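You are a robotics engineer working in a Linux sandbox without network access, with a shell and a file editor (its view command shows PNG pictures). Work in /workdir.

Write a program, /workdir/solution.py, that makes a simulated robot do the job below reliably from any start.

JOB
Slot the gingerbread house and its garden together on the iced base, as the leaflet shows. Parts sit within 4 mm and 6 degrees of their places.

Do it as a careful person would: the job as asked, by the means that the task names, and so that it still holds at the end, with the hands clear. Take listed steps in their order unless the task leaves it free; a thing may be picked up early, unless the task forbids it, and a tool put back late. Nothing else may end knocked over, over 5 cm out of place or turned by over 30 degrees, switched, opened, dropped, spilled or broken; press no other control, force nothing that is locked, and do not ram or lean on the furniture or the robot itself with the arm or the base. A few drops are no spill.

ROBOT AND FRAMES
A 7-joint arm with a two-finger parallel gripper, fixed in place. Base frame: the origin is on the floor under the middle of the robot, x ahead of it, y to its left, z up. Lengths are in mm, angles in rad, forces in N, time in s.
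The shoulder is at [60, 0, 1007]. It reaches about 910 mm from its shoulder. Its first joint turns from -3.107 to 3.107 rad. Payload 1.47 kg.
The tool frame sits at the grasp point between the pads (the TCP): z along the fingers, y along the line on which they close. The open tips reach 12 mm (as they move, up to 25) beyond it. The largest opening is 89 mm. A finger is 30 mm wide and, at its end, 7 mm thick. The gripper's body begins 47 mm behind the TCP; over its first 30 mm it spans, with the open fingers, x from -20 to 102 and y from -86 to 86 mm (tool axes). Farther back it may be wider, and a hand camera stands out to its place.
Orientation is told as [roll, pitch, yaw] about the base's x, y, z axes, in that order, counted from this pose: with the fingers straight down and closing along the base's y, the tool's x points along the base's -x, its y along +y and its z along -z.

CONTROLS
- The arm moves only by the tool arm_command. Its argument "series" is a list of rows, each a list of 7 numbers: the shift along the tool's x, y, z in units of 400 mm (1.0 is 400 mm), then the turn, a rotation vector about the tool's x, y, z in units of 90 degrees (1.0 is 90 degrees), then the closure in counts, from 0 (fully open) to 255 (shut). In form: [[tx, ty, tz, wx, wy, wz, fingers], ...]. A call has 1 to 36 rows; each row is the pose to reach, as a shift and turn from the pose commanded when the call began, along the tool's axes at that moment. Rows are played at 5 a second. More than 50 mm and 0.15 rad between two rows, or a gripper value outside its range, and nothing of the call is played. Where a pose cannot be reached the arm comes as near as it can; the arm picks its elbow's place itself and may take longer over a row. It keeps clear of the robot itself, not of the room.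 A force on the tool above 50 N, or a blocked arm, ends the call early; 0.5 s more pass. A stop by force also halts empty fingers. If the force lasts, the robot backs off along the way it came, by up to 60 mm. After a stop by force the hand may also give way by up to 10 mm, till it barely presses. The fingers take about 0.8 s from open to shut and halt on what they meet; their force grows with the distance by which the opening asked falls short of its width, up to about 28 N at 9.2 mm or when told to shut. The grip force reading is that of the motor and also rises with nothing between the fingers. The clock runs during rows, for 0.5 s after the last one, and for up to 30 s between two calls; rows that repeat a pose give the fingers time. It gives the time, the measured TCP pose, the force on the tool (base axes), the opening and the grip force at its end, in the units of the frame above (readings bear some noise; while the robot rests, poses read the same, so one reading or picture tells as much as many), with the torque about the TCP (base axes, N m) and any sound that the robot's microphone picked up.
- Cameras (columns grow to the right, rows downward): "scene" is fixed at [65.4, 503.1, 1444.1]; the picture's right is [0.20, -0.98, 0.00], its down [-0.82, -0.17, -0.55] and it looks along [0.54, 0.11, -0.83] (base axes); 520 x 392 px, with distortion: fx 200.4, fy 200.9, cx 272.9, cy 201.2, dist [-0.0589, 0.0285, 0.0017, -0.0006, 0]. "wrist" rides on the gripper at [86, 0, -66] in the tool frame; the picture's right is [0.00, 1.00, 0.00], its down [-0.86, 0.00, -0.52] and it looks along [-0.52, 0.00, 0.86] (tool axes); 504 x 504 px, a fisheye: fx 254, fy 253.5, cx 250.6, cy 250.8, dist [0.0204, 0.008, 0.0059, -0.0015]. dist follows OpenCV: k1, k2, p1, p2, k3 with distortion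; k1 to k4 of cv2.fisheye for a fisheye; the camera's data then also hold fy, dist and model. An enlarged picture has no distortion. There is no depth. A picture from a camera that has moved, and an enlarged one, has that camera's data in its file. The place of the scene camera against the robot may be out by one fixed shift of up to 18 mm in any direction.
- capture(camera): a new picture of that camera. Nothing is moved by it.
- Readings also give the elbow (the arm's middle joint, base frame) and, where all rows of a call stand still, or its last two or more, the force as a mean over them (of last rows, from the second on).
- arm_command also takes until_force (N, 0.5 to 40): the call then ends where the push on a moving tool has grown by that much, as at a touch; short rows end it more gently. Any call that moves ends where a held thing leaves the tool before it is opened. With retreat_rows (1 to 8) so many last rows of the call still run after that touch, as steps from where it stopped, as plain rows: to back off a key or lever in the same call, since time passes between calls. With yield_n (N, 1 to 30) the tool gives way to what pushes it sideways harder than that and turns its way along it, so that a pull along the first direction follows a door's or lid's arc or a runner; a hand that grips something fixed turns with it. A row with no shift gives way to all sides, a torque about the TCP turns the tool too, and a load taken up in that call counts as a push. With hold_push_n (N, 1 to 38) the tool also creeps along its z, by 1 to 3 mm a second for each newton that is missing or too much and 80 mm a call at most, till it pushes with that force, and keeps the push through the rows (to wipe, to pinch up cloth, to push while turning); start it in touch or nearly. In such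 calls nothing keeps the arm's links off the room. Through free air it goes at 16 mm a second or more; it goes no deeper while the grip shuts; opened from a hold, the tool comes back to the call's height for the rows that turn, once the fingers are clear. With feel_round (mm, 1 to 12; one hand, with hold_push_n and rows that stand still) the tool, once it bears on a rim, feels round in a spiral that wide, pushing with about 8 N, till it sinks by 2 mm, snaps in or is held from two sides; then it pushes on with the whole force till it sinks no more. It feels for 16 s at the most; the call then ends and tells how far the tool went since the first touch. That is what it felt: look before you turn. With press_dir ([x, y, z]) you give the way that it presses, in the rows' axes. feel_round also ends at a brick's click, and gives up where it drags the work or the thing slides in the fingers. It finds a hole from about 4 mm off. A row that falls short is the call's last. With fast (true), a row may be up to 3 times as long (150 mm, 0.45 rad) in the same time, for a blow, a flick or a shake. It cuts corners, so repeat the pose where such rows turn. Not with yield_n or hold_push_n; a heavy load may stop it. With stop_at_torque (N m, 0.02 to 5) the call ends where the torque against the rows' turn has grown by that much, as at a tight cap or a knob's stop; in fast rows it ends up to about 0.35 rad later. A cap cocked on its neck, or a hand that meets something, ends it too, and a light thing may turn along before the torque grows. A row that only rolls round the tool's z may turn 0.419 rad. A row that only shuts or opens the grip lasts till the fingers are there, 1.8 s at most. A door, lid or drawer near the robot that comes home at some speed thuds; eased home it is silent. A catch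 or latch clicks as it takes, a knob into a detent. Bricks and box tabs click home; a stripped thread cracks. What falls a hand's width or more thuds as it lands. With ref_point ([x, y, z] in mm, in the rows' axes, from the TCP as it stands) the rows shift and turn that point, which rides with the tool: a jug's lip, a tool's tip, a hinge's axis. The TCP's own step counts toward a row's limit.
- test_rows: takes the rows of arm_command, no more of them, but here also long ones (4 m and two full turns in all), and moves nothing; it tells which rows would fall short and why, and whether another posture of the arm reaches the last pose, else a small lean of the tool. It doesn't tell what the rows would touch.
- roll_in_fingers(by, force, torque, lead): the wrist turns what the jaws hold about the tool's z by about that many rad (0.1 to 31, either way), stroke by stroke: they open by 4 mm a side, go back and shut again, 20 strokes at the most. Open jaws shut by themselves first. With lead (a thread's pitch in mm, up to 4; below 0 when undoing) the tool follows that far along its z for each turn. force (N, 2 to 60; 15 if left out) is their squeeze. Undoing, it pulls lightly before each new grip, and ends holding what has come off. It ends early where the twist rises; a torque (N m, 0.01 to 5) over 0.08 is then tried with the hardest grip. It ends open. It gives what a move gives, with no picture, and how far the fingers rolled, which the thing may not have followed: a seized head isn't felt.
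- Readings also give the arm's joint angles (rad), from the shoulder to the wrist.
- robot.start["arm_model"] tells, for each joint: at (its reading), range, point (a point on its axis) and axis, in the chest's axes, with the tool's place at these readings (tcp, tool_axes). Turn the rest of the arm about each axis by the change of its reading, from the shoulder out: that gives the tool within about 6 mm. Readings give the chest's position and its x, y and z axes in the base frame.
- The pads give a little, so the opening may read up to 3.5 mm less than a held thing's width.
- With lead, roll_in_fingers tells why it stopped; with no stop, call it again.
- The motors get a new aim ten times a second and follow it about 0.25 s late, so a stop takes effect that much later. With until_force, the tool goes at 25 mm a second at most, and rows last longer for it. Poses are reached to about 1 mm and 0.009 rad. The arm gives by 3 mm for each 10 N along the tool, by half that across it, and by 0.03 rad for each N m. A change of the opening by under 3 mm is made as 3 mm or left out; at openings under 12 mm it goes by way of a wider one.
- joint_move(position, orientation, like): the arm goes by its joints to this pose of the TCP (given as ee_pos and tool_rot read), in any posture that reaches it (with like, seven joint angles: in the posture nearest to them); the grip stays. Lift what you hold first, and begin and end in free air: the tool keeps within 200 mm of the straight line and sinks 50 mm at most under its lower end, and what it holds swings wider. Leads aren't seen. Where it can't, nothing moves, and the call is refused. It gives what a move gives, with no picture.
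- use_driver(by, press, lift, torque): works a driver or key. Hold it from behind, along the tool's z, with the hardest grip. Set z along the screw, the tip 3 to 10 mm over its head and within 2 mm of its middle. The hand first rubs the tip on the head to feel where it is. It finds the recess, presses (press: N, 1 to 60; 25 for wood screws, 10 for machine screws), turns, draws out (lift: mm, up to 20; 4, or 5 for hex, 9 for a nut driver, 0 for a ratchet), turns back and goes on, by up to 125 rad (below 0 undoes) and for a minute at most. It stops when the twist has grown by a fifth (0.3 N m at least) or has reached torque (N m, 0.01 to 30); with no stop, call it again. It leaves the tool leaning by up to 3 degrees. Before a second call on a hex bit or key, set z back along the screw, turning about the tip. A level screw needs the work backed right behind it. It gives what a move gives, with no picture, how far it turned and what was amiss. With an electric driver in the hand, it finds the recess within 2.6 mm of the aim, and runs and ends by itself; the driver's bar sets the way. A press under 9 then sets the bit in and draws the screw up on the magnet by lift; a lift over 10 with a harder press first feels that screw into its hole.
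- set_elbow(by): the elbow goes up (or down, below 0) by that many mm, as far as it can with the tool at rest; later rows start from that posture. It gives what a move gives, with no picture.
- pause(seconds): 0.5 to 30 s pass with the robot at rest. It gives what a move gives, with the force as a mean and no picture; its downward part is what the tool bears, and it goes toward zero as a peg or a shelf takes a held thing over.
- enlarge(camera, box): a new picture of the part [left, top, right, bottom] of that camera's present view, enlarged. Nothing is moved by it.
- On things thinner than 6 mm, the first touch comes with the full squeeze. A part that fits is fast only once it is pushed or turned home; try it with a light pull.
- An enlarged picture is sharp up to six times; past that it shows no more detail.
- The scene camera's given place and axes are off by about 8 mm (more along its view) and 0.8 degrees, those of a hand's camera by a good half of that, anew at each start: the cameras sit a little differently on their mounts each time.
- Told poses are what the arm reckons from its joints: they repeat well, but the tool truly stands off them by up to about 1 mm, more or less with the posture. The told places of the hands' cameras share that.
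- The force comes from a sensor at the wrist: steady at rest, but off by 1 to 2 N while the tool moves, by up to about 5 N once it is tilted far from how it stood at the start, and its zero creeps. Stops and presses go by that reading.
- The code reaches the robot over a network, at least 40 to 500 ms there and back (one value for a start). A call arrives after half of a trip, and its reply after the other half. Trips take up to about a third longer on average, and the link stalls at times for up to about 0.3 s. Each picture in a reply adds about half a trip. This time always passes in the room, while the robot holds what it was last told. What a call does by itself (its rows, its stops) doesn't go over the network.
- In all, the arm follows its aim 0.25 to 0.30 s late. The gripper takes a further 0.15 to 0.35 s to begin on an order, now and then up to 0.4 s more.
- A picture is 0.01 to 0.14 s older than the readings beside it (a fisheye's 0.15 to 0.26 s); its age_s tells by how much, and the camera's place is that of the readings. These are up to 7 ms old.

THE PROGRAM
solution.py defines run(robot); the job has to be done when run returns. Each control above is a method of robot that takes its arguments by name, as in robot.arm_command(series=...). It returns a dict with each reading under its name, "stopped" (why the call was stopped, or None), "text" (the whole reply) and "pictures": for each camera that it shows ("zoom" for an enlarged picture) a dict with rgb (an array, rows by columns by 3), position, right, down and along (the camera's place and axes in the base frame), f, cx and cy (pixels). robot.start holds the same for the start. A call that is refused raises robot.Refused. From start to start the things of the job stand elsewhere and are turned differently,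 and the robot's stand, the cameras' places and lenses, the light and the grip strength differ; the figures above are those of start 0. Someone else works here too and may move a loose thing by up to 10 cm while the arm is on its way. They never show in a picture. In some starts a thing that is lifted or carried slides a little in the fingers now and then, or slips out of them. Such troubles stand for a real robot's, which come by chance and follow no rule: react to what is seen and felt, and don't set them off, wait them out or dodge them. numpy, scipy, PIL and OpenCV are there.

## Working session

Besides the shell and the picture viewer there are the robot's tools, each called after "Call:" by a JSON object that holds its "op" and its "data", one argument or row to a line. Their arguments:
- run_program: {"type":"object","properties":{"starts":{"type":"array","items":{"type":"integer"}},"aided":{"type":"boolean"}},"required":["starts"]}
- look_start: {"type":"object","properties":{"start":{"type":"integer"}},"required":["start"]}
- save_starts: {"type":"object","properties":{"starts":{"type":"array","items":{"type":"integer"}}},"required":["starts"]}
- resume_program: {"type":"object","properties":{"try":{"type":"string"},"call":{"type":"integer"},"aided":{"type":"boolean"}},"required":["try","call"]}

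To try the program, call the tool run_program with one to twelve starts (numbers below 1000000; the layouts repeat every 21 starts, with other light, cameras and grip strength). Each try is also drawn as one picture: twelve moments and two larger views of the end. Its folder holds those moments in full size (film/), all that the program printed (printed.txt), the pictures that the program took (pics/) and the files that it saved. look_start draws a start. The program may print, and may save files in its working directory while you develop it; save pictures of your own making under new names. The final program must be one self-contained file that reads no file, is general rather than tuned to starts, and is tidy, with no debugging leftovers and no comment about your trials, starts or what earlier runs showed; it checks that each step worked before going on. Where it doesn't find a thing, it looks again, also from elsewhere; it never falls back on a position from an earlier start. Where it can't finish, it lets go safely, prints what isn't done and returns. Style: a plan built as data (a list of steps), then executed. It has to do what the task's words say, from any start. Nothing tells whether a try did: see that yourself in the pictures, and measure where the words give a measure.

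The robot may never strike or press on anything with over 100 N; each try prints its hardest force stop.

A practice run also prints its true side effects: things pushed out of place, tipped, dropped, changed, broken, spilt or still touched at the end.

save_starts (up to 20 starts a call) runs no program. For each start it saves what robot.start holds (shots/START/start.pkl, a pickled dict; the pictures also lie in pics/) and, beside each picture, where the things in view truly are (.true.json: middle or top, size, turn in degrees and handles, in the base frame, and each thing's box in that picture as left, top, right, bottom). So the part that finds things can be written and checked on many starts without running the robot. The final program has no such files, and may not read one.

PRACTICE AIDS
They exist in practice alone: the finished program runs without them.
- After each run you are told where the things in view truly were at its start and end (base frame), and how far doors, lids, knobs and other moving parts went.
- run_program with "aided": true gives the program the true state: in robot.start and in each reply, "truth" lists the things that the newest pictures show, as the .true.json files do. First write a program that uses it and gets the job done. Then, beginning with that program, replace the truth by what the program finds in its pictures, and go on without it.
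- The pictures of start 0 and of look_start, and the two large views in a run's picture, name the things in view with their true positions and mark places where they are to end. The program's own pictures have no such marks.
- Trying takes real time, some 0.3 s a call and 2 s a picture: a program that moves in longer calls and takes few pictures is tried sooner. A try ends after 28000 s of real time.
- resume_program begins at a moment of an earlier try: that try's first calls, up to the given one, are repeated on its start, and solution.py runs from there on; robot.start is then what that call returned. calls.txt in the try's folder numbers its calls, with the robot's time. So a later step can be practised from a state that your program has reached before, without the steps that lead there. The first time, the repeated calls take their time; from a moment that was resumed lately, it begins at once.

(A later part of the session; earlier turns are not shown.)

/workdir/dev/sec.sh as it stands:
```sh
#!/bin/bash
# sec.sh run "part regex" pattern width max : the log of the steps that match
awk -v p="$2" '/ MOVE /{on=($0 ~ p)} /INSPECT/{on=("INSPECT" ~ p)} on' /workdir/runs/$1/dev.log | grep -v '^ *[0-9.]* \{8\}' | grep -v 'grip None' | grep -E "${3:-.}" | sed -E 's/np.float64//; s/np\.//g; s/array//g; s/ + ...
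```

```bash
cd /workdir && cat src/60_plan.py src/65_grips.py
```

```text
# ---------------------------------------------------------------------------------------------
# The plan
# ---------------------------------------------------------------------------------------------

# A pinch: the point between the pads, the line on which they close, the width, and what it costs.
# One that skims takes a part that lies flat, with the pads' corners just over the ground.
Pinch = namedtuple("Pinch", "point axis width cost skims", defaults=(0, False))
Step = namedtuple("Step", "kind label place entry board stock")

AS_IS = (np.eye(4),)
EITHER_WAY = (np.eye(4), turn(Z, np.pi))
ON_A_FACE = (UPRIGHT, UPRIGHT.T)
ON_AN_END = (turn(Y, np.pi / 2), turn(Y, -np.pi / 2))
ROLLED = tuple(turn(X, 98 * DEG) @ turn(Z, angle * DEG) for angle in range(0, 360, 15))
FIRMLY = 8.0
TOLERANCE = np.array([4, 6 * DEG])


def flips(group, point):
    """The turns of a symmetry group about a point."""
    return np.array([shift(*point) @ pose(R) @ shift(*-point) for R in Rotation.create_group(group).as_matrix()])


def rocked(axis, degrees):
    """A part's move as it tips in its slot."""
    return shift(z=DEPTH / 2) @ turn(axis, degrees * DEG) @ shift(z=-DEPTH / 2)


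class Kind:
    """What is alike in the parts of one kind.

    rests: how it may be turned where it lies on level ground
    stances: how it may be turned where it is stood in a spare slot, to be gripped anew
    squeeze: how far past its width the fingers are told to close, for gingerbread dents
    window: by how much it may miss its place, along its x and y, and still go in
    slack, wobble: how far it can shift, and turn about its axes, where it stands in stock
    sway: by how many degrees it may be tilted when it hasn't gone in right
    lean: by how many degrees its own weight tips it to its +x, till the hole stops it
    lookalikes: the moves after which it looks much as before
    """

    def __init__(self, shape, symmetries, pinches, rests=ON_A_FACE, stances=(), squeeze=4.6, window=(0.8, 0.5),
                 slack=2, wobble=(4, 0.05, 2), sway=4, lean=0, lookalikes=None):
        self.shape, self.symmetries, self.pinches = shape, symmetries, pinches
        self.rests, self.stances, self.squeeze, self.window = rests, stances, squeeze, window
        self.settles = rocked(Y, lean)
        self.lookalikes = flips("D2", shape.centre) if lookalikes is None else lookalikes
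        self.play, self.misfit = freedom((slack, slack, 0.05), wobble), freedom(2, (sway, sway, 4))


class Place(Frame):
    """Where a part is set, along z. The stance is its pose there.

    entry: how far over the place it first meets what takes it, or 0 where it is just set down
    """

    def __init__(self, T, board, entry, window=(2, 2), stance=np.eye(4)):
        self.put(T, board)
        self.entry, self.window, self.stance = entry, np.array(window), stance

    def goal(self, offset=(0, 0), level=0.0):
        return self.pose @ shift(*offset, level) @ self.stance


class Part(Body):
    """A part of the kit, with the step that puts it in its place."""

    def __init__(self, step, local, parent=None):
        super().__init__(step.label, step.kind.shape, local, parent)
        self.kind, self.step, self.puts, self.rounds, self.vain_grips = step.kind, step, 0, 0, []

    @property
    def middle(self):
        return carry(self.pose, self.shape.centre)

    def as_seen(self, points):
        """The fingers squash what they hold."""
        if not isinstance(self.parent, Hold):
            return points
        return carry(inverse(self.local), carry(self.local, points) * (1, self.parent.squash, 1))

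    def home(self, base):
        """Its pose in its place, turned the way that is nearest to how it is."""
        place = base.pose @ self.step.place @ self.kind.settles
        return min((place @ T for T in self.kind.symmetries), key=lambda T: apart(T, self.pose)[1])

    def error(self, base):
        """How far the part is from its place, or turned from it, as a share of the tolerance."""
        middle = shift(*self.shape.centre)
        return np.max(apart(self.home(base) @ middle, self.pose @ middle) / TOLERANCE)

    def level_side(self):
        """The way that is up if the part is all but level, as it may lie on the ground; else None."""
        up = max((self.pose[:3, :3] @ rest[2, :3] for rest in self.kind.rests), key=lambda up: up[2])
        return up if up[2] > np.cos(4 * DEG) else None


class Hold(Frame):
    """Where a part is pinched: y across the pads, and z towards what is up at the part's goal."""

    def __init__(self, arm, part, transfer, origin):
        up = unit((transfer.place.goal() @ transfer.grip)[2, :3] * (1, 0, 1))
        tip = fingertip(transfer.width)
        pads = np.array(list(product(range(-15, 16), [transfer.width / 2], tip - np.arange(20))))
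        gaps = part.shape.distance(carry(transfer.grip, pads), 20)
        super().__init__(pose(np.c_[np.cross(Y, up), Y, up], pads[gaps < gaps.min() + 1].mean(0) * (1, 0, 1)), arm.tool)
        self.squash = 1 - np.clip(transfer.width - arm.opening, 0, 1.2) / transfer.width
        self.first, self.width, self.origin, self.place = self.local, transfer.width, origin, transfer.place
        self.flat = transfer.width < THICK + 3 and abs(transfer.grip[1, 1]) > 0.9
        self.lay_level, self.measured, self.felt = part.level_side() is not None, False, False
        self.skims = self.lay_level and part.kind.rests is ON_A_FACE
        part.local, part.parent = inverse(transfer.grip @ self.local), self

    def play(self, slid):
        """How far the part may be off in the fingers.

        The pads keep a flat one parallel. It may have been taken off centre, and later a touch may turn it.
        """
        if not self.flat:
            return freedom((0.4 if self.skims else 1.5, 0.4, 0.02), 1.5 if self.measured else 0.7)
        if slid:
            return freedom((2, 0.4, 0.5 if self.felt else 4), (0.15, 2, 0.15))
        along, deep, turned = (0.1, 0.1, 1.5) if self.measured else (1.5, 0.5, 0.2)
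        return freedom((along, 0.4, deep), (0.15, turned, 0.15))

    def likeliest(self):
        return self.first @ twist(between(self.first, self.local) * (self.flat, 0, 1, 0, self.flat, 0))

    def let_out(self, depth):
        """Takes in that the part reaches that much farther down than it seemed to."""
        self.local, self.felt = self.first @ shift(z=between(self.first, self.local)[2] - depth), True


def by_faces(shape, width=THICK, pitch=5):
    """Pinches across the faces of a flat part."""
    points = np.array(list(product(np.arange(-60, 61, pitch), [0], np.arange(2, 108, 3))), float)
    return [Pinch(point, Y, width) for point in points[shape.distance(points, 9) < 8]]


def by_edges(width, xs, zs, degrees=0):
    """Pinches across the edges of a flat part, on a line that slopes down to its +x by that angle."""
    return [Pinch(np.array([x, 0.0, z]), turn(Y, degrees * DEG)[:3, 0], width, 3, True) for x, z in product(xs, zs)]


def round_about(heights, width, angles=range(0, 180, 15), cost=0):
    """Pinches across the z axis of a round part."""
    return [Pinch(Z * z, turn(Z, angle * DEG)[:3, 0], width, cost) for z in heights for angle in angles]


TREE_TIPS = by_edges(54, [0], [12]) + by_edges(45.4, [0], [31]) + by_edges(34.8, [0], [49])
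GABLE_TABS = by_edges(TAB, [39.1], [83.4], 40) + by_edges(TAB, [-39.1], [83.4], -40)

WALLS = Kind(WALL, EITHER_WAY, by_faces(WALL) + by_edges(62, (-50, -25, 0, 25, 50), [31], 90), stances=ON_AN_END)
DOORS = Kind(DOOR, EITHER_WAY, by_faces(DOOR) + by_edges(30, [0], (15, 25, 31)), stances=AS_IS, squeeze=FIRMLY)
GABLES = Kind(GABLE, EITHER_WAY, by_faces(GABLE) + GABLE_TABS)
SNOWMEN = Kind(SNOWMAN, AS_IS, round_about([38], 22.6, range(-30, 31, 15)) + round_about([16.5], 30),
               AS_IS + ROLLED, squeeze=FIRMLY, window=(0.65, 0.65), wobble=0.3)
ROOFS = Kind(ROOF, EITHER_WAY, round_about([13], 18, [0]) + round_about([13], 18, range(15, 180, 15), 9), AS_IS,
             squeeze=4, window=(2, 0.8), wobble=(0.05, 0.05, 4), lookalikes=flips("D2", THICK / 2 * Z))
CHIMNEYS = Kind(CHIMNEY, EITHER_WAY, round_about([30], 31.2, [0]) + round_about([30], 27.2, [90]),
                AS_IS + ON_A_FACE + ON_AN_END + (turn(X, np.pi),), squeeze=4, window=(2, 2), wobble=(0.05, 0.05, 4),
                sway=0.3, lookalikes=flips("O", CHIMNEY.centre))
DARK_TREES = Kind(DARK_TREE, EITHER_WAY, by_faces(DARK_TREE) + TREE_TIPS, stances=AS_IS)
LIGHT_TREES = Kind(LIGHT_TREE, EITHER_WAY, by_faces(LIGHT_TREE) + TREE_TIPS, stances=AS_IS)
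CANES = Kind(CANE, AS_IS, by_faces(CANE, 8) + by_edges(8, [0], (24, 28, 32, 35, 38)), squeeze=FIRMLY,
             window=(0.45, 0.45), slack=0.5, wobble=(1.5, 0.5, 10), lean=5.5,
             lookalikes=np.concatenate([shift(z=z) @ flips("D12", 26 * Z) for z in (-8, 0, 8)]))
FENCES = Kind(FENCE, EITHER_WAY, by_faces(FENCE) + by_edges(70, [0], (15, 26)) + by_edges(36.4, (-28, 0, 28), [18.2], 90),
              stances=ON_AN_END)


def in_slot(x, y, degrees=0):
    return spot(x, y, -DEPTH, degrees * DEG)


def in_stock(x, y):
    return shift(x, y, -STOCK_DEPTH)


def in_hole(x, y):
    return in_stock(x, y) @ turn(Y, 2 * DEG)


def on_slope(side):
    return shift(35.8 * side, 40, 69.8) @ turn(Y, SLOPE * side)


# The leaflet's steps. Places are in the base's frame, the entry is how far over its place a part
# first meets what takes it, and the stock is where the kit holds the part.
PLAN = [
    Step(WALLS, "left side wall", in_slot(-45, 40, 90), DEPTH, "rack", in_stock(66, -60)),
    Step(WALLS, "right side wall", in_slot(45, 40, 90), DEPTH, "rack", in_stock(-66, -60)),
    Step(DOORS, "door", in_slot(0, -12), DEPTH, "rack", in_stock(0, -235)),
    Step(GABLES, "back gable", in_slot(0, 80), 62, "rack", in_stock(66, 0)),
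    Step(GABLES, "front gable", in_slot(0, 0), 62, "rack", in_stock(-66, 0)),
    Step(SNOWMEN, "snowman", in_slot(-112, 70), DEPTH, None, None),
    Step(ROOFS, "left roof panel", on_slope(-1), 11, "tray", shift(-64)),
    Step(ROOFS, "right roof panel", on_slope(1), 11, "tray", shift(64)),
    Step(CHIMNEYS, "chimney", shift(0, 40, 96.9), 0, "tray", shift(0, -177)),
    Step(DARK_TREES, "left dark tree half", in_slot(-102, -35), DEPTH, "rack", in_stock(-34, -120)),
    Step(DARK_TREES, "right dark tree half", in_slot(102, -35), DEPTH, "rack", in_stock(-100, -120)),
    Step(LIGHT_TREES, "left light tree half", in_slot(-102, -35, 90), 66, "rack", in_stock(34, -120)),
    Step(LIGHT_TREES, "right light tree half", in_slot(102, -35, 90), 66, "rack", in_stock(100, -120)),
    Step(CANES, "left candy cane", in_slot(-34, -58, 180), DEPTH, "tray", in_hole(-95.7, -113)),
    Step(CANES, "right candy cane", in_slot(34, -58), DEPTH, "tray", in_hole(-35.7, -113)),
    Step(FENCES, "left fence", in_slot(-78, -94), DEPTH, "rack", in_stock(66, -180)),
    Step(FENCES, "right fence", in_slot(78, -94), DEPTH, "rack", in_stock(-66, -180)),
]


def propped(x, angle):
    """The foot and the stance of a flat part that leans, at that slope, on the front end of a side wall."""
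    return shift(x, -16 - (53 * np.cos(angle) + 3.5) / np.sin(angle)), turn(X, angle - np.pi / 2) @ shift(y=-THICK / 2)


SPARE_SLOTS = [step.place for step in PLAN if step.kind is FENCES]
PROPS = [propped(x, degrees * DEG) for degrees in (55, 45, 65, 38) for x in (45, -45)]


# ---------------------------------------------------------------------------------------------
# Choosing a grip
# ---------------------------------------------------------------------------------------------

# A transfer: the tool's pose on the part, the part's width there, and the place to which it is to go.
Transfer = namedtuple("Transfer", "grip width place cost")

STANDOFF = 45.0
PAD = 15.0


def gap_for(width):
    """The opening with which the fingers pass a part of that width."""
    return int(min(89, width + 10))


def grip_costs(shape, poses, pinch):
    """How poorly the pads hold a shape from each of the tool's poses: infinite where they can't."""
    cell, width = 1.5 if pinch.skims else 3, pinch.width
    pads = np.array(list(product(np.arange(cell / 2 - PAD, PAD, cell), (-0.5, 0.5), -np.arange(1.2, 38, cell))))
    points = pads * (1, width, 1) + Z * fingertip(width)
    touched = carry_many(poses, points)
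    gaps = shape.distance(touched)
    touch = (gaps < 1.0) * (1 if pinch.skims else ramp(-pads[:, 2], -1, 12))
    area = cell ** 2 * np.minimum(touch[:, pads[:, 1] < 0].sum(1), touch[:, pads[:, 1] > 0].sum(1))
    share = touch / (touch.sum(1, keepdims=True) + 1e-9)
    lever = np.abs((share * touched[..., 0]).sum(1) - shape.points[:, 0].mean())
    part = carry_many(np.linalg.inv(poses), shape.points[::8])
    unfit = (hand(gap_for(width))[1].distance(part).min(1) < 1) | (gaps.min(1) < -0.6) | (area < 4 * cell)
    return (2 * np.log(900 / np.clip(area, 1, 900)) + lever / 20 + np.abs(share @ points[:, 0]) / 15
            + 1.5 * ramp(-part[..., 0].mean(1), 0, 15) + np.where(unfit, np.inf, 0))


def approaches(shape, pinch):
    """The tool's poses, in the part's frame, that make the pinch."""
    point, axis, width = pinch[:3]
    if pinch.skims:
        frames = [pose(np.c_[np.cross(side * axis, down), side * axis, down], point + (shape.high[1] - 0.5 + more) * down)
                  for side in (1, -1) for down in (Y, -Y) for more in (0, 5)]
        leans = [shift(x) @ turn(Y, angle * DEG) @ shift(np.sign(angle) * PAD)
                 for angle in range(-65, 66, 5) if abs(angle) > 10 for x in (-2, 0, 2)]
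        moves = leans + [shift(x) for x in (-10.5, -5, 0, 5, 10.5)]
    else:
        across = unit(np.cross(axis, -Z if abs(axis[2]) < 0.9 else X))
        frames = [pose(np.c_[side * across, side * axis, np.cross(across, axis)], point) for side in (1, -1)]
        bites = [(0, 12)] if width < 10 else list(product((-10, -5, 0, 5, 10), (2, 5, 8, 12, 16, 20)))
        moves = [turn(Y, angle * DEG) @ shift(-offset, 0, bite) for angle in range(0, 360, 10) for offset, bite in bites]
    return (np.array(frames)[:, None] @ np.array(moves) @ shift(z=-fingertip(width))).reshape(-1, 4, 4)


@lru_cache(maxsize=None)
def grips_of(kind):
    """Every way to hold a part: the tool's poses in the part's frame, the widths and the costs."""
    found = []
    for pinch in kind.pinches:
        poses = approaches(kind.shape, pinch)
        costs = pinch.cost + grip_costs(kind.shape, poses, pinch)
        found.append([column[costs < np.inf] for column in (poses, np.full(len(poses), float(pinch.width)), costs)])
    return [np.concatenate(column) for column in zip(*found)]


def lean_of(poses):
    return np.arccos(np.clip(-poses[..., 2, 2], -1, 1))


def leaning(poses):
    """What it costs to lean the hand so."""
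    return np.where(lean_of(poses) < 66 * DEG, (lean_of(poses) / (32 * DEG)) ** 2, np.inf)


def crowding(room):
    """What it costs to pass things with so little room."""
    return np.where(room < 1.5, np.inf, 3 * ramp(-room, -6, -1.5) ** 2)


def repeating(poses, vain):
    """What it costs to come with the fingers much as they came in vain before."""
    offsets = np.linalg.norm(poses[:, :3, 2:] - vain[:3, 2:], axis=1)
    return 8 * ramp(-offsets @ (40, 1), -30, -8)


def stubbing(poses, width, bodies, least):
    """Infinite where a fingertip would have less than that room as it closes on that width."""
    corners = np.array(list(product((-PAD, 0, PAD), (-1, 1), (0, -10))))
    tips = carry_many(poses, np.concatenate([corners * (1, opening / 2 + 4, 1) + Z * fingertip(opening)
                                             for opening in (width, gap_for(width))]))
    middle, stubbed = tips.mean((0, 1)), np.zeros(len(poses), bool)
    for body in bodies:
        if body.shape.distance(carry(inverse(body.pose), [middle]), 200)[0] < 200:
            stubbed |= body.shape.distance(carry(inverse(body.pose), tips), 2).min(1) < least
    return np.where(stubbed, np.inf, 0)


def choose_transfer(kinematics, part, places, scenery, limit):
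    """The best grip, under a limit of cost, that takes the part from where it is to one of the places, or None.

    At a part that lies loose the fingertips may all but touch the ground. A tab gives too poor a hold
    to slot a gable in.
    """
    grips, widths, own_costs = grips_of(part.kind)
    others, alone = [body for body in scenery if body is not part], [Body("", part.shape, np.eye(4))]
    best = Transfer(None, None, None, limit)
    for place, width in product(places, np.unique(widths)):
        if place.parent and width == TAB:
            continue
        fingers = hand(gap_for(width))[1]
        ends, loose = (part.pose, place.goal()), (part.parent is None, place.parent is None)
        raised = (shift(z=25) @ part.pose, place.goal(level=place.entry + 10))
        eased = [shift(z=3 * lies) @ T for T, lies in zip(ends, loose)]
        quick = [lambda g: sum(leaning(T @ g) for T in ends),
                 lambda g: sum(kinematics.strain(np.array([T @ g, U @ g, T @ g @ shift(z=-STANDOFF)])).max(0)
                               for T, U in zip(ends, raised))]
        quick += [lambda g, T=T: repeating(part.pose @ g, T) for T in part.vain_grips]
        quick += [lambda g, T=T, lies=lies: stubbing(T @ g, width, others, 0 if lies else 1.5)
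                  for T, lies in zip(ends, loose)]
        thorough = [lambda g: crowding(3 * clearance(fingers, g, alone, 2))]
        thorough += [lambda g, T=T: crowding(clearance(fingers, T @ g, others, 6)) for T in eased]
        thorough += [lambda g, T=T: kinematics.postures(T @ g)[1] - kinematics.strain(T @ g) for T in ends]
        thorough += [lambda g, T=T: np.where(kinematics.postures(T @ g @ shift(z=-STANDOFF))[1] < np.inf, 0, np.inf)
                     for T in ends]
        thorough += [lambda g, T=T, back=back: crowding(2 * clearance(fingers, T @ g @ shift(z=-back), others, 3))
                     for T in ends for back in (STANDOFF / 2, STANDOFF)]
        costs = own_costs.copy()

        def sift(rest, checks):
            for check in checks:
                if len(rest):
                    costs[rest] += check(grips[rest])
                    rest = rest[costs[rest] < best.cost]
            return rest[np.argsort(costs[rest])]

        hopeful = sift(np.flatnonzero((widths == width) & (costs < best.cost)), quick)[:1500]
        for batch in np.array_split(hopeful, len(hopeful) // 25 + 1):
            for k in sift(batch[costs[batch] < best.cost], thorough)[:1]:
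                best = Transfer(grips[k], width, place, costs[k])
    return best if best.place else None


class Planner:
    """Chooses where a part goes next: to its place or, where no grip suits both ends, somewhere on the way."""

    EASY, AWKWARD, TIPS_APART = 3.0, 30.0, 16

    def __init__(self, scene):
        self.scene, self.base, self.kinematics = scene, scene.base, scene.mover.kinematics

    def best(self, part, places, limit=np.inf):
        return choose_transfer(self.kinematics, part, places, self.scene.bodies, limit)

    def best_from(self, T, part, places, limit=np.inf):
        """The best transfer if the part lay loose at another pose."""
        before = part.local, part.parent
        part.put(T)
        transfer = self.best(part, places, limit)
        part.local, part.parent = before
        return transfer

    def is_free(self, part, place):
        others = [other for other in self.scene.parts if other is not part and other in self.scene.bodies]
        return clearance(part.shape, place.goal(), others, 4)[0] > 3

    def own_places(self, part, turns=None):
        step, kind = part.step, part.kind
        return [Place(self.base.pose @ step.place @ T, self.base, step.entry, kind.window) for T in turns or kind.symmetries]

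    def spare_places(self, part):
        """Where the part can stand to be gripped anew: turned round in its own hole, propped up, or in a spare slot."""
        if part.kind in (SNOWMEN, CANES):
            angles = sorted([*range(-150, 0, 30), *range(30, 181, 30)], key=abs)
            places = self.own_places(part, [turn(Z, angle * DEG) for angle in angles])
        elif part.kind is GABLES:
            places = [Place(self.base.pose @ foot, None, 0, stance=stance @ T)
                      for (foot, stance), T in product(PROPS, EITHER_WAY)]
        else:
            places = [Place(self.base.pose @ slot @ T, self.base, DEPTH, (4, 0.5), stood(part.shape, stance))
                      for slot, T, stance in product(SPARE_SLOTS, EITHER_WAY, part.kind.stances)]
        return [place for place in places if self.is_free(part, place)]

    def onward(self, part):
        """The transfer to the part's place, or the one to a spare place if the two legs cost less."""
        own = self.own_places(part)
        best = self.best(part, own)
        least = best.cost if best else np.inf
        for k, place in enumerate(self.spare_places(part) if part.parent is None else []):
            first = self.best(part, [place], least - self.EASY)
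            if first:
                second = self.best_from(place.goal() @ part.kind.settles, part, own, least - first.cost)
                total = first.cost + (second.cost if second else self.AWKWARD + k)
                if total < least:
                    best, least = first, total
        return best

    def clearings(self, part):
        """Points on the boards with room for the part, the roomiest first."""
        others = [body for body in self.scene.bodies if body is not part and isinstance(body, Part)]
        points = np.concatenate([carry(board.pose, [
            (x, y, 0) for x, y in product(*np.linspace(board.shape.low + 40, board.shape.high - 40, 9).T[:2])])
            for board in self.scene.boards.values()])
        room = np.min([body.shape.distance(carry(inverse(body.pose), points + 5 * Z), 20)
                       + ramp(np.linalg.norm(points - body.middle, axis=1) - body.shape.radius, 0, 100) * 100
                       for body in others], 0)
        score = room - 0.1 * np.linalg.norm(points - part.middle, axis=1) - 0.3 * np.abs(
            np.linalg.norm(points[:, :2] - self.kinematics.points[1, :2], axis=1) - 480)
        chosen = []
        for point in points[np.argsort(-score)]:
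            if all(np.linalg.norm(point - other) > 70 for other in chosen):
                chosen.append(point)
        return chosen[:6]

    def aside(self, part):
        """A transfer that lays the part down somewhere clear, so that it can go on from there."""
        fallback, rests = None, sorted(part.kind.rests, key=lambda rest: -rest[2, :3] @ part.pose[2, :3])
        for point, rest in product(self.clearings(part), rests[:6]):
            inward = bearing(-self.kinematics.outward(point))
            top = rest[:3, 0 if part.kind is WALLS else 2]
            for angle in (0, 30, -30, 60, -60, 90, -90, 180):
                place = Place(spot(*point, inward - bearing(top) + angle * DEG), None, 0, stance=stood(part.shape, rest))
                transfer = self.best(part, [place]) if self.is_free(part, place) else None
                if transfer and self.would_go_on(part, place.goal()):
                    return transfer
                fallback = fallback or transfer
        return fallback

    def would_go_on(self, part, T):
        return self.best_from(T, part, self.own_places(part) + self.spare_places(part)) is not None

    def can_be_taken(self, part, T):
        return self.best_from(T, part, [Place(T, None, 0)]) is not None

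    def slide(self, part):
        """How to slide a part that lies flat, under the fingertips, to where it can be gripped; or None."""
        if part.parent or part.level_side() is None or part.kind is SNOWMEN:
            return None
        boards, floor = self.scene.boards.values(), carry(part.pose, part.shape.points)[:, 2].min()
        things = [body for body in self.scene.bodies if body is not part and around(body, 0)[:, 2].max() > floor + 3]
        moves = np.concatenate([circle(radius, count=32) for radius in (12, 24, 40, 65, 100, 140)])
        goals = np.array([shift(*move) @ part.pose for move in moves])
        middles = carry_many(goals, part.shape.centre[None])[:, 0]
        under = (middles * (1, 1, 0) + (floor - 2) * Z)[:, None] + np.c_[circle(15, count=6), np.zeros(6)]
        borne = np.any([body.shape.distance(carry(inverse(body.pose), under), 9).max(1) < 4.5
                        for body in [self.scene.table, *boards]], 0)
        astray = np.min([board.shape.distance(carry(inverse(board.pose), middles), 300) for board in boards], 0)
        reach = np.linalg.norm(middles[:, :2] - self.kinematics.points[1, :2], axis=1)
        costs = (np.linalg.norm(moves, axis=1) / 10 + astray / 8 + 30 * ramp(reach, 620, 820)
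                 - clearance(part.shape, goals, things, 20) + np.where(borne, 0, np.inf))
        room, found = min(clearance(part.shape, part.pose, things, 1)[0], 1) - 0.8, []
        for k in np.argsort(costs)[:np.isfinite(costs).sum()]:
            way = np.array(steps_through([part.pose, goals[k]], 8, 0.1))
            grip = self.press(part, way) if clearance(part.shape, way, things, 1).min() > room else None
            if grip is not None:
                found.append(Transfer(grip, self.TIPS_APART, Place(goals[k], None, 0), costs[k]))
                if self.can_be_taken(part, goals[k]):
                    return found[-1]
                if len(found) == 20:
                    break
        return found[0] if found else None

    def press(self, part, way):
        """The tool's pose on a flat part, with the fingertips on it, from which it can follow a way; or None."""
        top = carry(part.pose, part.shape.points)[:, 2].max()
        spots = [part.middle + part.pose[:3, :3] @ (x, 0, z) for x, z in product((-30, -15, 0, 15, 30), repeat=2)]
        spots = [point for point in spots if np.array_equal(point, part.middle) or part.shape.distance(
            carry(inverse(part.pose), point + np.c_[circle(12, count=6), np.zeros(6)])).max() < 0]
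        poses = np.array([shift(x, y, top) @ tool_turn(yaw * DEG) @ turn(Y, lean * DEG)
                          @ shift(np.sign(lean) * PAD, 0, -fingertip(self.TIPS_APART))
                          for x, y, _ in spots for yaw in range(0, 360, 15) for lean in (0, 20, -20, 40, -40)])
        grips, others = inverse(part.pose) @ poses, [body for body in self.scene.bodies if body is not part]
        costs = leaning(poses) + np.linalg.norm(poses[:, :2, 3] - part.middle[:2], axis=1) / 30
        costs += np.maximum(self.kinematics.strain(shift(z=25) @ poses), self.kinematics.strain(way[-1] @ grips))
        for k in np.argsort(costs)[:min(200, np.isfinite(costs).sum())]:
            path = np.r_[[poses[k] @ shift(z=-STANDOFF), poses[k]], way[::-1] @ grips[k]]
            if all(clearance(hand(self.TIPS_APART)[1], T, others, 4)[0] > 3.5 for T in path):
                if self.kinematics.postures(path[1:3])[1].max() < 6:
                    return grips[k]
        return None
```

```bash
cd /workdir && cat src/75_insert.py src/80_build.py
```

```text
# ---------------------------------------------------------------------------------------------
# Setting a part in by sight and touch
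# ---------------------------------------------------------------------------------------------

class Guess:
    """The odds of where an opening truly is, counted from where it is seen to be."""

    CELL = 0.1
    GRID = np.stack(np.meshgrid(*[np.arange(-50, 51) * CELL] * 2, indexing="ij"), -1)

    def __init__(self, window, across, doubt):
        """The sight is surer across the pads than along them."""
        self.window = window
        distance = np.hypot(self.GRID @ across / 0.7, self.GRID @ (across[1], -across[0]) / 1.1) / doubt
        self.odds, self.hints = (1 + distance ** 2 / 4) ** -3, 1.0

    def best(self):
        chance = uniform_filter(self.odds * (0.15 + self.hints), 2 * np.round(self.window / self.CELL) + 1, mode="constant")
        chance = gaussian_filter(chance, 0.3 / self.CELL, mode="constant")
        return self.GRID[np.unravel_index(chance.argmax(), chance.shape)]

    def rule_out(self, offset, widening, far_end, push):
        """Takes in that the part met something at the offset.

        far_end holds the log odds that its +x end did, and push is the sideways force on it.
        """
        miss = offset - self.GRID
        along, across = np.moveaxis(expit((self.window + widening - np.abs(miss)) / 0.15), -1, 0)
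        self.odds *= 0.05 + 0.5 * (1 - across) + across * (1 - along) * expit(far_end * np.sign(miss[..., 0]))
        self.odds /= self.odds.sum()
        self.hints *= np.minimum(1, 2 * expit(-2 * ramp(np.linalg.norm(push), 0.6, 1.6) * (miss @ unit(push))))


class Insertion:
    """Brings the held part over a place, lines it up by sight and lowers it by touch.

    Levels are heights over the place. The last rim that the part has to pass is sharp, so there it
    goes down step by step: at rest the wrist feels a touch too light to turn the part in the fingers.
    By then the part has sunk by about the give.
    """

    TOUCH, PRESS, STEP, GIVE = 1.3, 3.0, 1.2, 0.9

    def __init__(self, scene, part):
        self.scene, self.arm, self.part, self.hold = scene, scene.mover.arm, part, part.parent
        self.place, self.doubt = self.hold.place, 1 if self.hold.origin.parent else 1.5
        self.interlocks = self.place.entry > 2 * DEPTH
        self.rim = DEPTH if self.interlocks else self.place.entry

    def over(self, level, offset=(0, 0)):
        """The tool's pose that has the part at that level and offset."""
        return self.place.goal(offset, level) @ inverse(self.part.pose) @ self.arm.pose

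    def error(self):
        return between(self.place.pose, self.part.pose @ inverse(self.place.stance))

    def level(self):
        return self.error()[2]

    def check_grip(self):
        if not self.arm.holds(self.hold.width):
            raise Trouble(f"the {self.part.name} slipped out")

    def look(self, wary=False):
        """Measures the part and the base. Tells whether the part seems to have slid in the fingers."""
        self.check_grip()
        before = self.hold.local
        if not self.scene.measure_held(self.part, self.place, wary):
            raise Trouble("the base isn't where it was")
        slip = between(before, self.hold.local)
        return abs(slip[2]) > 2.5 or abs(slip[4]) > 3 * DEG

    def line_up(self, level, offset):
        for _ in range(3):
            if np.linalg.norm(self.error()[3:]) > 0.3 * DEG:
                self.arm.settle(self.over(level, offset), self.place.pose[:3, 2])

    def lower(self, level, offset, step):
        way = [self.over(self.level() - 1, offset), self.over(level, offset)]
        return self.arm.follow(way, step=step, until_force=self.PRESS)

    def lift(self, level):
        self.arm.follow([shift(*(level - self.level()) * self.place.pose[:3, 2]) @ self.arm.pose], step=2.5)

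    def load(self, rest):
        """The force and the torque on the tool since it read so, in the place's axes."""
        return (self.arm.wrench - rest) @ self.place.pose[:3, :3]

    def feel_down(self, top, bottom, offset):
        """Steps down till the part bears on something. Tells whether it does."""
        rest = self.arm.wrench
        return any(not self.arm.send([self.over(level, offset)] * 3) or self.load(rest)[0, 2] > self.TOUCH
                   for level in np.arange(top, bottom, -self.STEP))

    def probe(self, offset):
        """Lowers the part at the offset till it meets something. Returns the load then."""
        rest = self.arm.wrench
        if self.level() > self.rim + 9:
            if self.interlocks and self.level() > self.place.entry:
                self.line_up(self.place.entry + 5, offset)
            if not self.lower(self.rim + 5, offset, 1.8):
                return self.load(rest)
            self.look()
        self.line_up(self.rim + 4.5, offset)
        rest = self.arm.wrench
        if not self.feel_down(self.rim + 2 * self.STEP, self.rim - 4, offset):
            self.lower(-2.5, offset, 0.9)
        return self.load(rest)

    def sound(self, top):
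        """Touches the base beside the opening, till sight and touch agree on how far the part reaches down.

        Tells whether they differed.
        """
        beside = (0, 8)
        for attempt in range(3):
            self.lift(top)
            self.arm.follow([self.over(top, beside)], step=2.5, swing=0.03)
            self.feel_down(top - self.STEP, self.rim - 12, beside)
            self.check_grip()
            early, top = self.level() - self.rim + self.GIVE, self.rim + 8
            if abs(early) < 2:
                self.lift(self.rim + 4.5)
                return attempt > 0
            self.hold.let_out(early)
            self.lift(top)
            self.look(wary=True)
        return True

    def far_end(self, force, torque):
        """The log odds that the foot of the part was met at its +x end, and not at the other."""
        points, goal = carry(self.place.stance, self.part.shape.points), self.place.pose
        half = points[points[:, 2] < 1, 0].max() * (self.rim == DEPTH)
        x, _, z = carry(inverse(goal), self.arm.pose[:3, 3]) - self.error()[:3]
        spot_x = x + (-z * force[0] - torque[1]) / max(force[2], self.TOUCH)
        return np.clip(2 * half * spot_x / 30 ** 2, -2.5, 2.5)

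    def first_guess(self):
        return Guess(self.place.window, unit(self.hold.pose[:3, 1] @ self.place.pose[:3, :2]), self.doubt)

    def may_let_go(self, attempt):
        """Tells whether the part is in, or at least so far between its fellows that it can't fall.

        With each touch it may creep up in the fingers, so later it has to go deeper.
        """
        early = self.level() - self.rim
        if self.interlocks and attempt > 4:
            return early < 3
        return early < (14 if not self.rim else -4.8 if attempt < 3 else -7.2)

    def run(self):
        """Tells whether the part went in."""
        entry, in_slot = self.place.entry, self.place.entry == DEPTH
        self.scene.mover.travel(self.over(entry + 18))
        if self.place.parent is None:
            self.lower(0.8, (0, 0), 1.2)
            return True
        if self.look(wary=True) and in_slot:
            self.sound(self.rim + 14)
        elif apart(self.arm.pose, self.over(entry + 14))[0] > 6:
            self.arm.follow([self.over(entry + 16)], step=4)
        guess = self.first_guess()
        for attempt in range(6 if self.hold.lay_level else 14):
            force, torque = self.probe(guess.best())
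            self.check_grip()
            if self.may_let_go(attempt):
                return True
            early = self.level() - self.rim + self.GIVE
            guess.rule_out(self.error()[:2], 1.2 * (early > 15), self.far_end(force, torque), force[:2])
            if self.interlocks and 2.5 < early < 14:
                self.hold.let_out(early)
                guess = self.first_guess()
            elif in_slot and (abs(early) > 2 or attempt % 5 == 1) and self.sound(self.level() + DEPTH + 3):
                guess = self.first_guess()
            self.lift(max(self.level(), self.rim) + 4.5)
            if self.look(wary=attempt % 2 or self.hold.felt) and in_slot:
                self.sound(self.rim + 9)
        return False


# ---------------------------------------------------------------------------------------------
# Doing the steps
# ---------------------------------------------------------------------------------------------

class Builder:
    """Carries out the plan.

    The arm goes on for about the overrun before a drop is felt.
    """

    ROUNDS, OVERRUN = 16, 70.0

    def __init__(self, robot):
        self.arm = Arm(robot)
        self.kinematics = self.arm.kinematics
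        self.mover = Mover(self.arm, [])
        self.scene = Scene(Eyes(robot, self.arm), self.mover)
        self.planner, self.base = Planner(self.scene), self.scene.base

    def prepare(self):
        self.arm.fingers(gap_for(THICK))
        views = self.scene.survey()
        for part in self.scene.parts:
            if part.step.board is None:
                self.scene.find(part, views)
        with suppress(Trouble):
            self.draw_rack_near()

    def draw_rack_near(self):
        """Pulls the rack round a little by one of its parts, if its far parts are hard to reach."""
        rack, kinematics = self.scene.boards["rack"], self.kinematics
        load = self.scene.load(rack)
        others = [body for body in self.scene.bodies if body not in load and body is not self.scene.table]
        far = [part for part in load[1:] if part.kind in (WALLS, GABLES)]
        middle = shift(*RACK.centre)

        def moved(x, y, degrees):
            return rack.pose @ middle @ spot(x, y, 0, degrees * DEG) @ inverse(middle)

        def effort(x, y, degrees):
            total = 3 * any((x, y, degrees)) + np.hypot(x, y) / 30 + abs(degrees) / 15
            for part in far:
                grips, widths, costs = grips_of(part.kind)
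                usual = (grips[:, 2, 2] < -0.7) & (widths == THICK)
                poses = moved(x, y, degrees) @ part.local @ grips[usual]
                total += np.min(costs[usual] + 2 * leaning(poses) + 2 * kinematics.strain(shift(z=25) @ poses))
            return total

        shifts = [(0, 0)] + [tuple(point) for radius in (20, 38) for point in circle(radius, 0, 0, 7, np.pi, 2 * np.pi)]
        moves = sorted(((*point, degrees) for point in shifts for degrees in range(-21, 22, 7)),
                       key=lambda move: effort(*move))
        for move in moves[:moves.index((0, 0, 0))]:
            way = steps_through([rack.pose, moved(*move)], 8, 0.05)
            if clearance(RACK, way, others, 7).min() >= min(6, clearance(RACK, rack.pose, others, 7)[0] - 1):
                return self.drag(rack, way[-1])

    def drag(self, board, goal):
        """Slides a board over the table by a part that stands in it."""
        for handle in [part for part in self.scene.load(board)[1:] if part.kind is FENCES]:
            transfer = self.planner.best(handle, [Place(handle.pose, board, 0)])
            if transfer:
                grip = self.grasp(handle, transfer).grip
                way = steps_through([board.pose, goal], 2, 0.01)
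                self.arm.follow([T @ handle.local @ grip for T in way], step=3, swing=0.02, until_force=25)
                board.local = self.arm.pose @ inverse(handle.local @ grip)
                self.let_go(transfer.width)
                return self.scene.find_board(board, self.scene.measure_board)

    def approach(self, part, grip, opening):
        """Looks at the part on the way to it, and brings the fingers to it."""
        arm = self.arm
        arm.fingers(opening)
        for back, closely in ((2.5 * STANDOFF, False), (STANDOFF, True)):
            T = part.pose @ grip @ shift(z=-back)
            if self.kinematics.postures(T)[1][0] > 8 or self.mover.room(T)[0] < 3:
                T = part.pose @ grip @ shift(z=-STANDOFF)
            try:
                self.mover.travel(T)
            except Trouble:
                part.vain_grips.append(part.pose @ grip)
                raise
            if not self.scene.measure(part, closely):
                raise Trouble(f"the {part.name} isn't where it was")
        T, gently = part.pose @ grip, 0 if part.parent else 7
        if arm.follow([T @ shift(z=4 - STANDOFF), T @ shift(z=-gently)], step=4.5, until_force=4.5) and gently:
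            arm.follow([T], step=1.2, until_force=3)
        if apart(arm.pose, T)[0] > (4 if gently else 2.5):
            part.vain_grips.append(T)
            self.back_off()
            raise Trouble(f"the fingers met something at the {part.name}")

    def slide(self, part, transfer):
        """Presses the fingertips on a flat part and draws it over the ground."""
        arm = self.arm
        self.approach(part, transfer.grip, transfer.width)
        move = transfer.place.pose @ inverse(part.pose)
        way = steps_through([arm.aim, shift(z=-move[2, 3]) @ move @ arm.aim], 2.5, 0.03)
        held = inverse(arm.pose) @ part.pose
        for rows in [[arm.aim] * 8] + [way[k:k + 30] for k in range(0, len(way), 30)]:
            height = shift(z=arm.aim[2, 3] - rows[0][2, 3])
            if not arm.send([height @ T for T in rows], hold_push_n=6, press_dir=(-Z @ arm.aim[:3, :3]).tolist()):
                break
        there = arm.pose @ held
        part.put(shift(z=part.position[2] - there[2, 3]) @ there)
        self.back_off()
        if not self.scene.examine(part):
            raise Trouble(f"the {part.name} didn't slide along")

    def grasp(self, part, transfer):
        """Closes the fingers on the part. Returns the transfer as gripped."""
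        arm = self.arm
        self.approach(part, transfer.grip, gap_for(transfer.width))
        lean = np.arctan2(*part.pose[2, 1:3])
        if part.parent and transfer.width < 10 and DEG < abs(lean) < 12 * DEG:
            part.local = part.local @ shift(z=5) @ turn(X, -lean) @ shift(z=-5)
            arm.follow([part.pose @ transfer.grip], step=3, swing=0.04, until_force=4.5)
        off = between(part.pose @ transfer.grip, arm.pose) * (1, 0, 1, 0, 1, 0)
        arm.fingers(transfer.width - part.kind.squeeze - 4 * ramp(transfer.width, 20, 60))
        if not arm.holds(transfer.width):
            part.vain_grips.append(arm.pose)
            self.let_go(transfer.width)
            raise Trouble(f"the fingers missed the {part.name}")
        return transfer._replace(grip=transfer.grip @ twist(off))

    def back_off(self):
        self.arm.follow([self.arm.aim @ shift(z=-STANDOFF)], step=10)

    def let_go(self, width):
        self.arm.fingers(gap_for(width))
        self.back_off()

    def is_covered(self, part):
        """Tells whether a part of a later step is in place over this one."""
        later = [other for other in self.scene.parts[self.scene.parts.index(part) + 1:] if other.parent is self.base]
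        return part.parent is self.base and clearance(part.shape, shift(z=20) @ part.pose, later, 1)[0] < -2

    def way_up(self):
        """The move that frees a loose part once it is held: straight up, or aslant from under something."""
        def rubbing(way):
            poses = [shift(*way * distance) @ self.arm.aim for distance in range(4, 37, 4)]
            return ramp(-self.mover.room(poses, 2), -1, 2).sum() - way[2] + self.kinematics.strain(poses[-1]) / 10

        return 30 * min([Z] + [unit((x, y, z)) for z in (6, 2, 0.8, 0.2) for x, y in circle(1, count=8)], key=rubbing)

    def pick(self, part, transfer):
        """Takes the part up."""
        arm, depth = self.arm, part.step.entry if part.parent is self.base else STOCK_DEPTH
        transfer = self.grasp(part, transfer)
        origin = Place(part.pose, part.parent, depth)
        Hold(arm, part, transfer, origin)
        if not arm.follow([shift(*((depth + 9) * Z if origin.parent else self.way_up())) @ arm.aim], step=4):
            raise Trouble(f"the {part.name} didn't come up")

    def sits(self, part):
        """Tells whether the part is in its place. At first it has to be well within the tolerance."""
        there = part in self.scene.bodies and not part.rides_on(self.arm.tool)
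        return there and part.error(self.base) < (0.75 if part.puts < 3 else 0.95)

    def put(self, part):
        """Sets the held part where it is to go, lets go and looks at it."""
        hold = part.parent
        while not Insertion(self.scene, part).run():
            if not hold.lay_level:
                raise Trouble(f"the {part.name} won't go in")
            hold.place = Place(hold.origin.pose, None, 0)
        part.put(hold.place.goal() @ part.kind.settles if hold.place.parent else part.pose, self.base)
        if self.sits(part):
            part.puts += 1
        else:
            part.put(part.pose)
        self.let_go(hold.width)
        if not self.scene.examine(part, from_here=True):
            raise Trouble(f"the {part.name} isn't where it was put")
        if part.parent and not self.sits(part):
            self.scene.examine(part)

    def stands(self, part):
        """Tells whether the part stands in a board about as it should, wherever that board is now."""
        if part.parent:
            self.scene.find_board(part.parent, self.scene.measure_board)
            self.scene.know(part)
            if self.scene.examine(part):
                return True
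        self.scene.forget(part)
        return False

    def recover(self, part):
        """Finds out how things stand after a trouble."""
        arm, scene = self.arm, self.scene
        if part.rides_on(arm.tool):
            hold = part.parent
            if arm.holds(hold.width):
                return scene.find_board(self.base, scene.measure_board)
            part.put(part.pose)
            scene.forget(part)
            self.let_go(hold.width)
            back, on = ((place.goal() - part.pose)[:3, 3] * (1, 1, 0) for place in (hold.origin, hold.place))
            way_back = np.linalg.norm(back)
            fell = shift(*unit(back) * min(way_back, self.OVERRUN)) @ part.pose
            for place, close in ((hold.place, np.linalg.norm(on) < 15), (hold.origin, way_back < 2 * self.OVERRUN)):
                part.put(place.goal(), place.parent)
                if close and self.stands(part):
                    return
            part.put(fell)
        elif part in scene.bodies:
            self.stands(part)

    def inspect(self, part):
        """Looks at a part once more. What differs from before has to be seen twice."""
        sat = self.sits(part)
        if not self.is_covered(part) and not (self.scene.examine(part) and self.sits(part) == sat):
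            if not self.scene.examine(part):
                self.scene.forget(part)

    def search(self, part):
        """Finds a lost part, and checks the things that it may have struck."""
        if not self.scene.find(part):
            part.rounds += self.ROUNDS // 2
            return
        for board in self.scene.boards.values():
            if clearance(part.shape, part.pose, [board], 120)[0] < 120:
                for other in self.scene.misfits(board):
                    self.inspect(other)

    def advance(self, part):
        """Does the next thing that brings the part nearer to its place."""
        try:
            if part not in self.scene.bodies:
                self.search(part)
            elif part.rides_on(self.arm.tool):
                self.put(part)
            elif self.is_covered(part):
                raise Trouble(f"something rests on the {part.name}")
            elif transfer := self.planner.onward(part) or self.planner.aside(part):
                self.pick(part, transfer)
                self.put(part)
            elif transfer := self.planner.slide(part):
                self.slide(part, transfer)
            else:
                raise Trouble(f"no grip suits the {part.name}")
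        except Trouble:
            with suppress(Trouble):
                self.recover(part)
        if self.sits(part):
            part.put(part.home(self.base) if part.error(self.base) < 0.5 else part.pose, self.base)

    def work_off(self):
        """Works on the first step that isn't done, till all are."""
        while undone := [part for part in self.scene.parts if not self.sits(part)]:
            part = max(undone, key=lambda part: part.rides_on(self.arm.tool))
            part.rounds += 1
            if part.rounds > self.ROUNDS:
                raise Trouble(f"the {part.name} can't be put in its place")
            self.advance(part)

    def build(self):
        self.prepare()
        self.work_off()
        for part in self.scene.parts:
            self.inspect(part)
        self.work_off()

    def withdraw(self):
        """Sets down what the hand may still hold, and takes the hand clear."""
        arm, scene = self.arm, self.scene
        for part in [part for part in scene.parts if part.rides_on(arm.tool)]:
            hold = part.parent
            with suppress(Trouble):
                self.mover.travel(shift(z=hold.origin.entry + 15) @ hold.origin.pose @ inverse(part.pose) @ arm.pose)
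            arm.follow([shift(z=scene.table.position[2] - arm.pose[2, 3]) @ arm.aim], step=4, until_force=3)
            part.put(part.pose)
            self.let_go(hold.width)
        with suppress(Trouble):
            self.mover.overview(bearing(self.kinematics.outward(self.base.position)), 0)


def run(robot):
    builder = Builder(robot)
    try:
        builder.build()
    except (Trouble, robot.Refused) as trouble:
        print(f"Stopped: {trouble}.")
    left = [part.name for part in builder.scene.parts if not builder.sits(part)]
    with suppress(robot.Refused):
        builder.withdraw()
    print(f"Not in place: {', '.join(left)}." if left else "The house and its garden are built.")
```

```bash
cd /workdir && dev/sec.sh 040_start69 "right roof" "." 170 75
```

```text
 984.7 MOVE right roof panel
 984.7 grip (([ 7., 2., 37.]), ([ 0.7, 0.2, -0.6]), 'lean 40 10 cost 19.0', 'w', (18.0), 'to', ([36., 40., 70.])) 0.2s
 988.6 route [0. 0. 0.] [ 0. -0. 0.] 0.2s
 993.8 fit136 0.6s tray 237/0.93 right_roof_panel 317/0.82 chimney 160/0.89 right_candy_cane 51/0.27
 993.8 measured True TRUE [1.8 0.2 0.2] yaw -0.0 tilt 0
 996.7 elbow [-0.6 1.02 -0.42 0.82 0.68 1.97 0.5 ] [-0.67 1. -0.26 0.84 0.56 1.94 0.54] 2.9s
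 998.5 fit137 0.4s tray 159/0.85 right_roof_panel 288/0.82 chimney 124/0.82 right_candy_cane 61/0.42
 998.5 measured True TRUE [1.9 0. 0.2] yaw -0.0 tilt 0
1003.3 guarded True None [0.1, -0.4, 0.3]
1004.9 closed 16.8 F 4.4 joints [-0.51 0.82 -0.27 1.41 0.58 1.57 0.43]
1007.6 route [ 0. -0. 35.] [ 0. 0. 110.] 0.6s
1013.4 fit138 0.7s base 89/0.57 right_roof_panel 170/0.77 right_side_wall 20/0.65 door 21/0.92 back_gable 27/0.88 front_gable 17/0.79 left_roof_panel 44/0.58
1013.4 held [-0.26 1.01 27.77 -0.21 1.18 -1.04] IH [-2. 0.3 0. -1. -1.1 -1.2] w 16.8 TRUE [-1.5 -1. -0.5] yaw 1.7 tilt 37
1017.7 guarded True [ 0.47 -0.1 17.1 0.02 -0.26 -0.16] [0.0, -0.4, -0.6]
1017.7 fit139 0.7s base 85/0.60 right_roof_panel 151/0.69 right_side_wall 7/0.84 door 16/0.94 back_gable 16/0.84 front_gable 13/0.73 left_roof_panel 87/0.82
1017.7 held [ 0.31 -0.49 17.04 0.81 -0.3 -0.28] IH [-1.8 0.8 0. -1.6 -0.8 -0.8] w 16.8 TRUE [-1.2 -0.9 -1. ] yaw 1.7 tilt 38
1021.1 settle [ 0.07 0.12 15.07 0.39 -0.11 -0.08]
1023.2 settle [ 0.26 -0.08 15.48 0.09 0.09 -0.19]
1031.2 PROBE [0. 0.] at [ 0.42 -0.16 8.68 0.09 0.09 -0.19] F [-0.01 -0.11 2.62] end 0.0
1033.2 fit140 0.7s base 72/0.55 right_roof_panel 148/0.68 right_side_wall 13/0.65 door 15/0.94 back_gable 18/0.82 front_gable 12/0.71 left_roof_panel 83/0.78
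1033.2 held [-0.78 0.72 16.05 0.89 -1.29 -0.08] IH [-0.4 0.1 0. -1.9 0.7 -0.5] w 16.8 TRUE [-0.2 -0.8 0.1] yaw 1.5 tilt 40
1036.6 settle [-0.46 0.64 15.28 -0.27 -0. 0.25]
1038.6 settle [-0.34 0.84 15.57 -0.27 -0. 0.25]
1040.6 settle [-0.23 0.77 15.02 0.18 0.1 -0. ]
1048.7 PROBE [-0.1 0.7] at [ 0.02 0.33 9.1 -0.16 -0.23 0.3 ] F [ 0.24 -0.4 1.37] end 0.0
1050.8 fit141 0.6s base 60/0.44 right_roof_panel 129/0.62 right_side_wall 18/0.69 door 11/0.87 back_gable 18/0.86 front_gable 16/0.45 left_roof_panel 82/0.81
1050.8 held [-0.02 1.06 15.67 0.69 -1.02 0.55] IH [ 0.3 -0.1 0. -2.2 1.7 0.1] w 16.8 TRUE [ 1.3 -1.1 0. ] yaw 1.6 tilt 40
1054.3 settle [-0.78 -0.98 15.29 0.01 -0.1 -0.16]
1064.3 PROBE [-0.7 -1.1] at [-0.29 -1.65 8.09 0.01 -0.1 -0.16] F [-0.06 0.29 2.27] end 0.0
1066.5 fit142 0.7s base 22/0.27 right_roof_panel 109/0.54 right_side_wall 25/0.76 door 5/0.87 back_gable 23/0.88 front_gable 12/0.86 left_roof_panel 75/0.86
1066.5 held [-1.75 -1.28 16.32 0.39 -0.54 -0.15] IH [ 1.9 -0.6 0. -2.4 2.2 0.3] w 16.8 TRUE [ 1.7 -0.7 0.2] yaw 1.4 tilt 40
1069.9 settle [ 0.14 1.4 15.4 -0.16 0.24 0.43]
1072.0 settle [ 0.54 1.3 15.72 -0.16 0.24 0.43]
1073.9 settle [ 0.66 1.24 15.49 -0.1 -0.2 -0.17]
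1085.7 STOP  5: forcee [-0.5, 0.5, 0.9] w 16.8
1085.7 guarded False [ 0.78 1.18 5.26 -0.15 0.04 0.19] [-0.5, 0.5, 0.9]
1085.7 PROBE [0.8 1.3] at [ 0.78 1.18 5.26 -0.15 0.04 0.19] F [0.35 0.9 1.67] end 0.0
1088.1 fit143 0.6s base 21/0.28 right_roof_panel 122/0.59 right_side_wall 0/0.00 door 0/0.00 back_gable 18/0.95 front_gable 14/0.73 left_roof_panel 83/0.93
1088.1 held [ 0.24 2.26 15.01 -2.52 3.45 -0.54] IH [ 1.2 -0.5 0. -1.7 -1.6 -0.8] w 16.8 TRUE [ 1.4 -1.4 1.2] yaw 2.7 tilt 35
1091.7 settle [-1.23 -0.32 15.56 0.47 0.24 -0.08]
1093.7 settle [-1.16 -0.25 15.51 0.16 -0.09 0.17]
1103.4 PROBE [-1.1 -0.3] at [-0.92 -0.02 8.5 0.2 -0.08 0.14] F [0.17 0.2 3.78] end 0.0
1105.6 fit144 0.6s base 57/0.46 right_roof_panel 122/0.59 right_side_wall 11/0.53 door 13/0.90 back_gable 17/0.81 front_gable 13/0.76 left_roof_panel 84/0.79
1105.6 held [-1.14 -0.96 15.29 1.17 -1.61 0.61] IH [ 1.5 -0.6 0. -2. 0.1 -0.3] w 16.8 TRUE [ 1.6 -1.4 1.1] yaw 2.4 tilt 40
1109.1 settle [-0.13 1.97 15.42 0.28 0.26 0. ]
1111.1 settle [ 0.05 1.76 15.29 0.03 0.2 -0.31]
1113.2 settle [-0.07 1.91 15.46 0.03 0.04 -0.01]
1125.0 STOP  5: forcee [0.3, -0.5, -0.8] w 16.8
1125.0 guarded False [ 0.42 1.94 4.99 0.03 0.04 -0.01] [0.3, -0.5, -0.8]
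1125.0 PROBE [0. 1.9] at [ 0.42 1.94 4.99 0.03 0.04 -0.01] F [ 0.08 -0.3 -0.06] end -0.0
1127.4 fit145 0.6s base 107/0.61 right_roof_panel 129/0.59 right_side_wall 6/0.71 door 11/0.99 back_gable 17/0.85 front_gable 23/0.83 left_roof_panel 152/0.63
1127.4 held [ 0.31 0.63 15.84 -2.06 1.73 0.16] IH [ 0.9 -0.3 0. -0.9 -2.2 -1.3] w 16.8 TRUE [ 1.1 -1. 0.8] yaw 2.3 tilt 36
1127.4 route [ 0. 0. 110.] [ 0. 0. 35.] 0.4s
1138.8 STOP  17: force [0.2, -0.2, 0.7] w 16.8
1138.8 guarded False [ -13.51 322.98 -100.58 -29.68 -32.22 82.69] [0.2, -0.2, 0.7]
1142.9 route [ 0. 0. 35.] [0. 0. 0.] 0.2s
1146.6 fit146 0.3s right_roof_panel 581/0.86
1146.6 examined True [ -12. 322.3 -100.7 -30.4 -31.9 84.3] TRUE [0.7 0.4 0.2] yaw 0.1 tilt 0
1146.6 grip (([ 0., 7., 37.]), ([ 0. , 0.8, -0.6]), 'lean 40 54 cost 18.7', 'w', (18.0), 'to', ([36., 40., 70.])) 0.2s
1149.0 route [0. 0. 0.] [ 0. 0. 35.] 0.2s
1153.1 fit147 0.2s right_roof_panel 264/0.79
1153.1 measured True TRUE [0.4 1.5 0.2] yaw 0.2 tilt 0
1155.8 fit148 0.1s right_roof_panel 257/0.77
1155.8 measured True TRUE [0.5 1.5 0.2] yaw 0.2 tilt 0
1160.0 guarded True None [0.5, -0.3, 0.1]
1162.8 guarded True None [0.3, -0.7, 0.3]
1164.3 closed 17.2 F 4.9 joints [-0.29 0.95 -0.15 1.16 -0.12 1.7 -0.36]
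1164.3 way_up [ 0. 0. 30.]
1167.6 route [ 0. -0. 70.] [ 0. 0. 70.] 0.6s
1173.5 fit149 0.5s base 36/0.69 right_roof_panel 158/0.73 right_side_wall 0/0.00 door 0/0.00 back_gable 0/0.00 front_gable 25/0.90 left_roof_panel 25/0.84
1173.5 held [ 0.25 -2.85 30.19 0.5 0.27 -0.84] IH [ 1.3 0.5 0. -0.1 0.1 -0.1] w 17.2 TRUE [0.6 1.8 0.3] yaw 0.2 tilt 40
1179.5 guarded True [-0.3 -0.03 15.63 0.07 0.12 0.18] [-0.3, -0.3, -0.5]
1179.5 fit150 0.7s base 93/0.99 right_roof_panel 146/0.65 right_side_wall 11/0.82 door 90/0.80 back_gable 0/0.00 front_gable 31/0.92 left_roof_panel 67/0.85
1179.5 held [ 0.15 2.19 15.52 0.66 0.96 -0.8 ] IH [-0.4 0.5 0. -0.9 0.9 -1.1] w 17.2 TRUE [-0.1 0.3 -0.1] yaw 1.1 tilt 40
1183.2 settle [ 0.12 0.01 15.59 0.07 -0.04 0.15]
```

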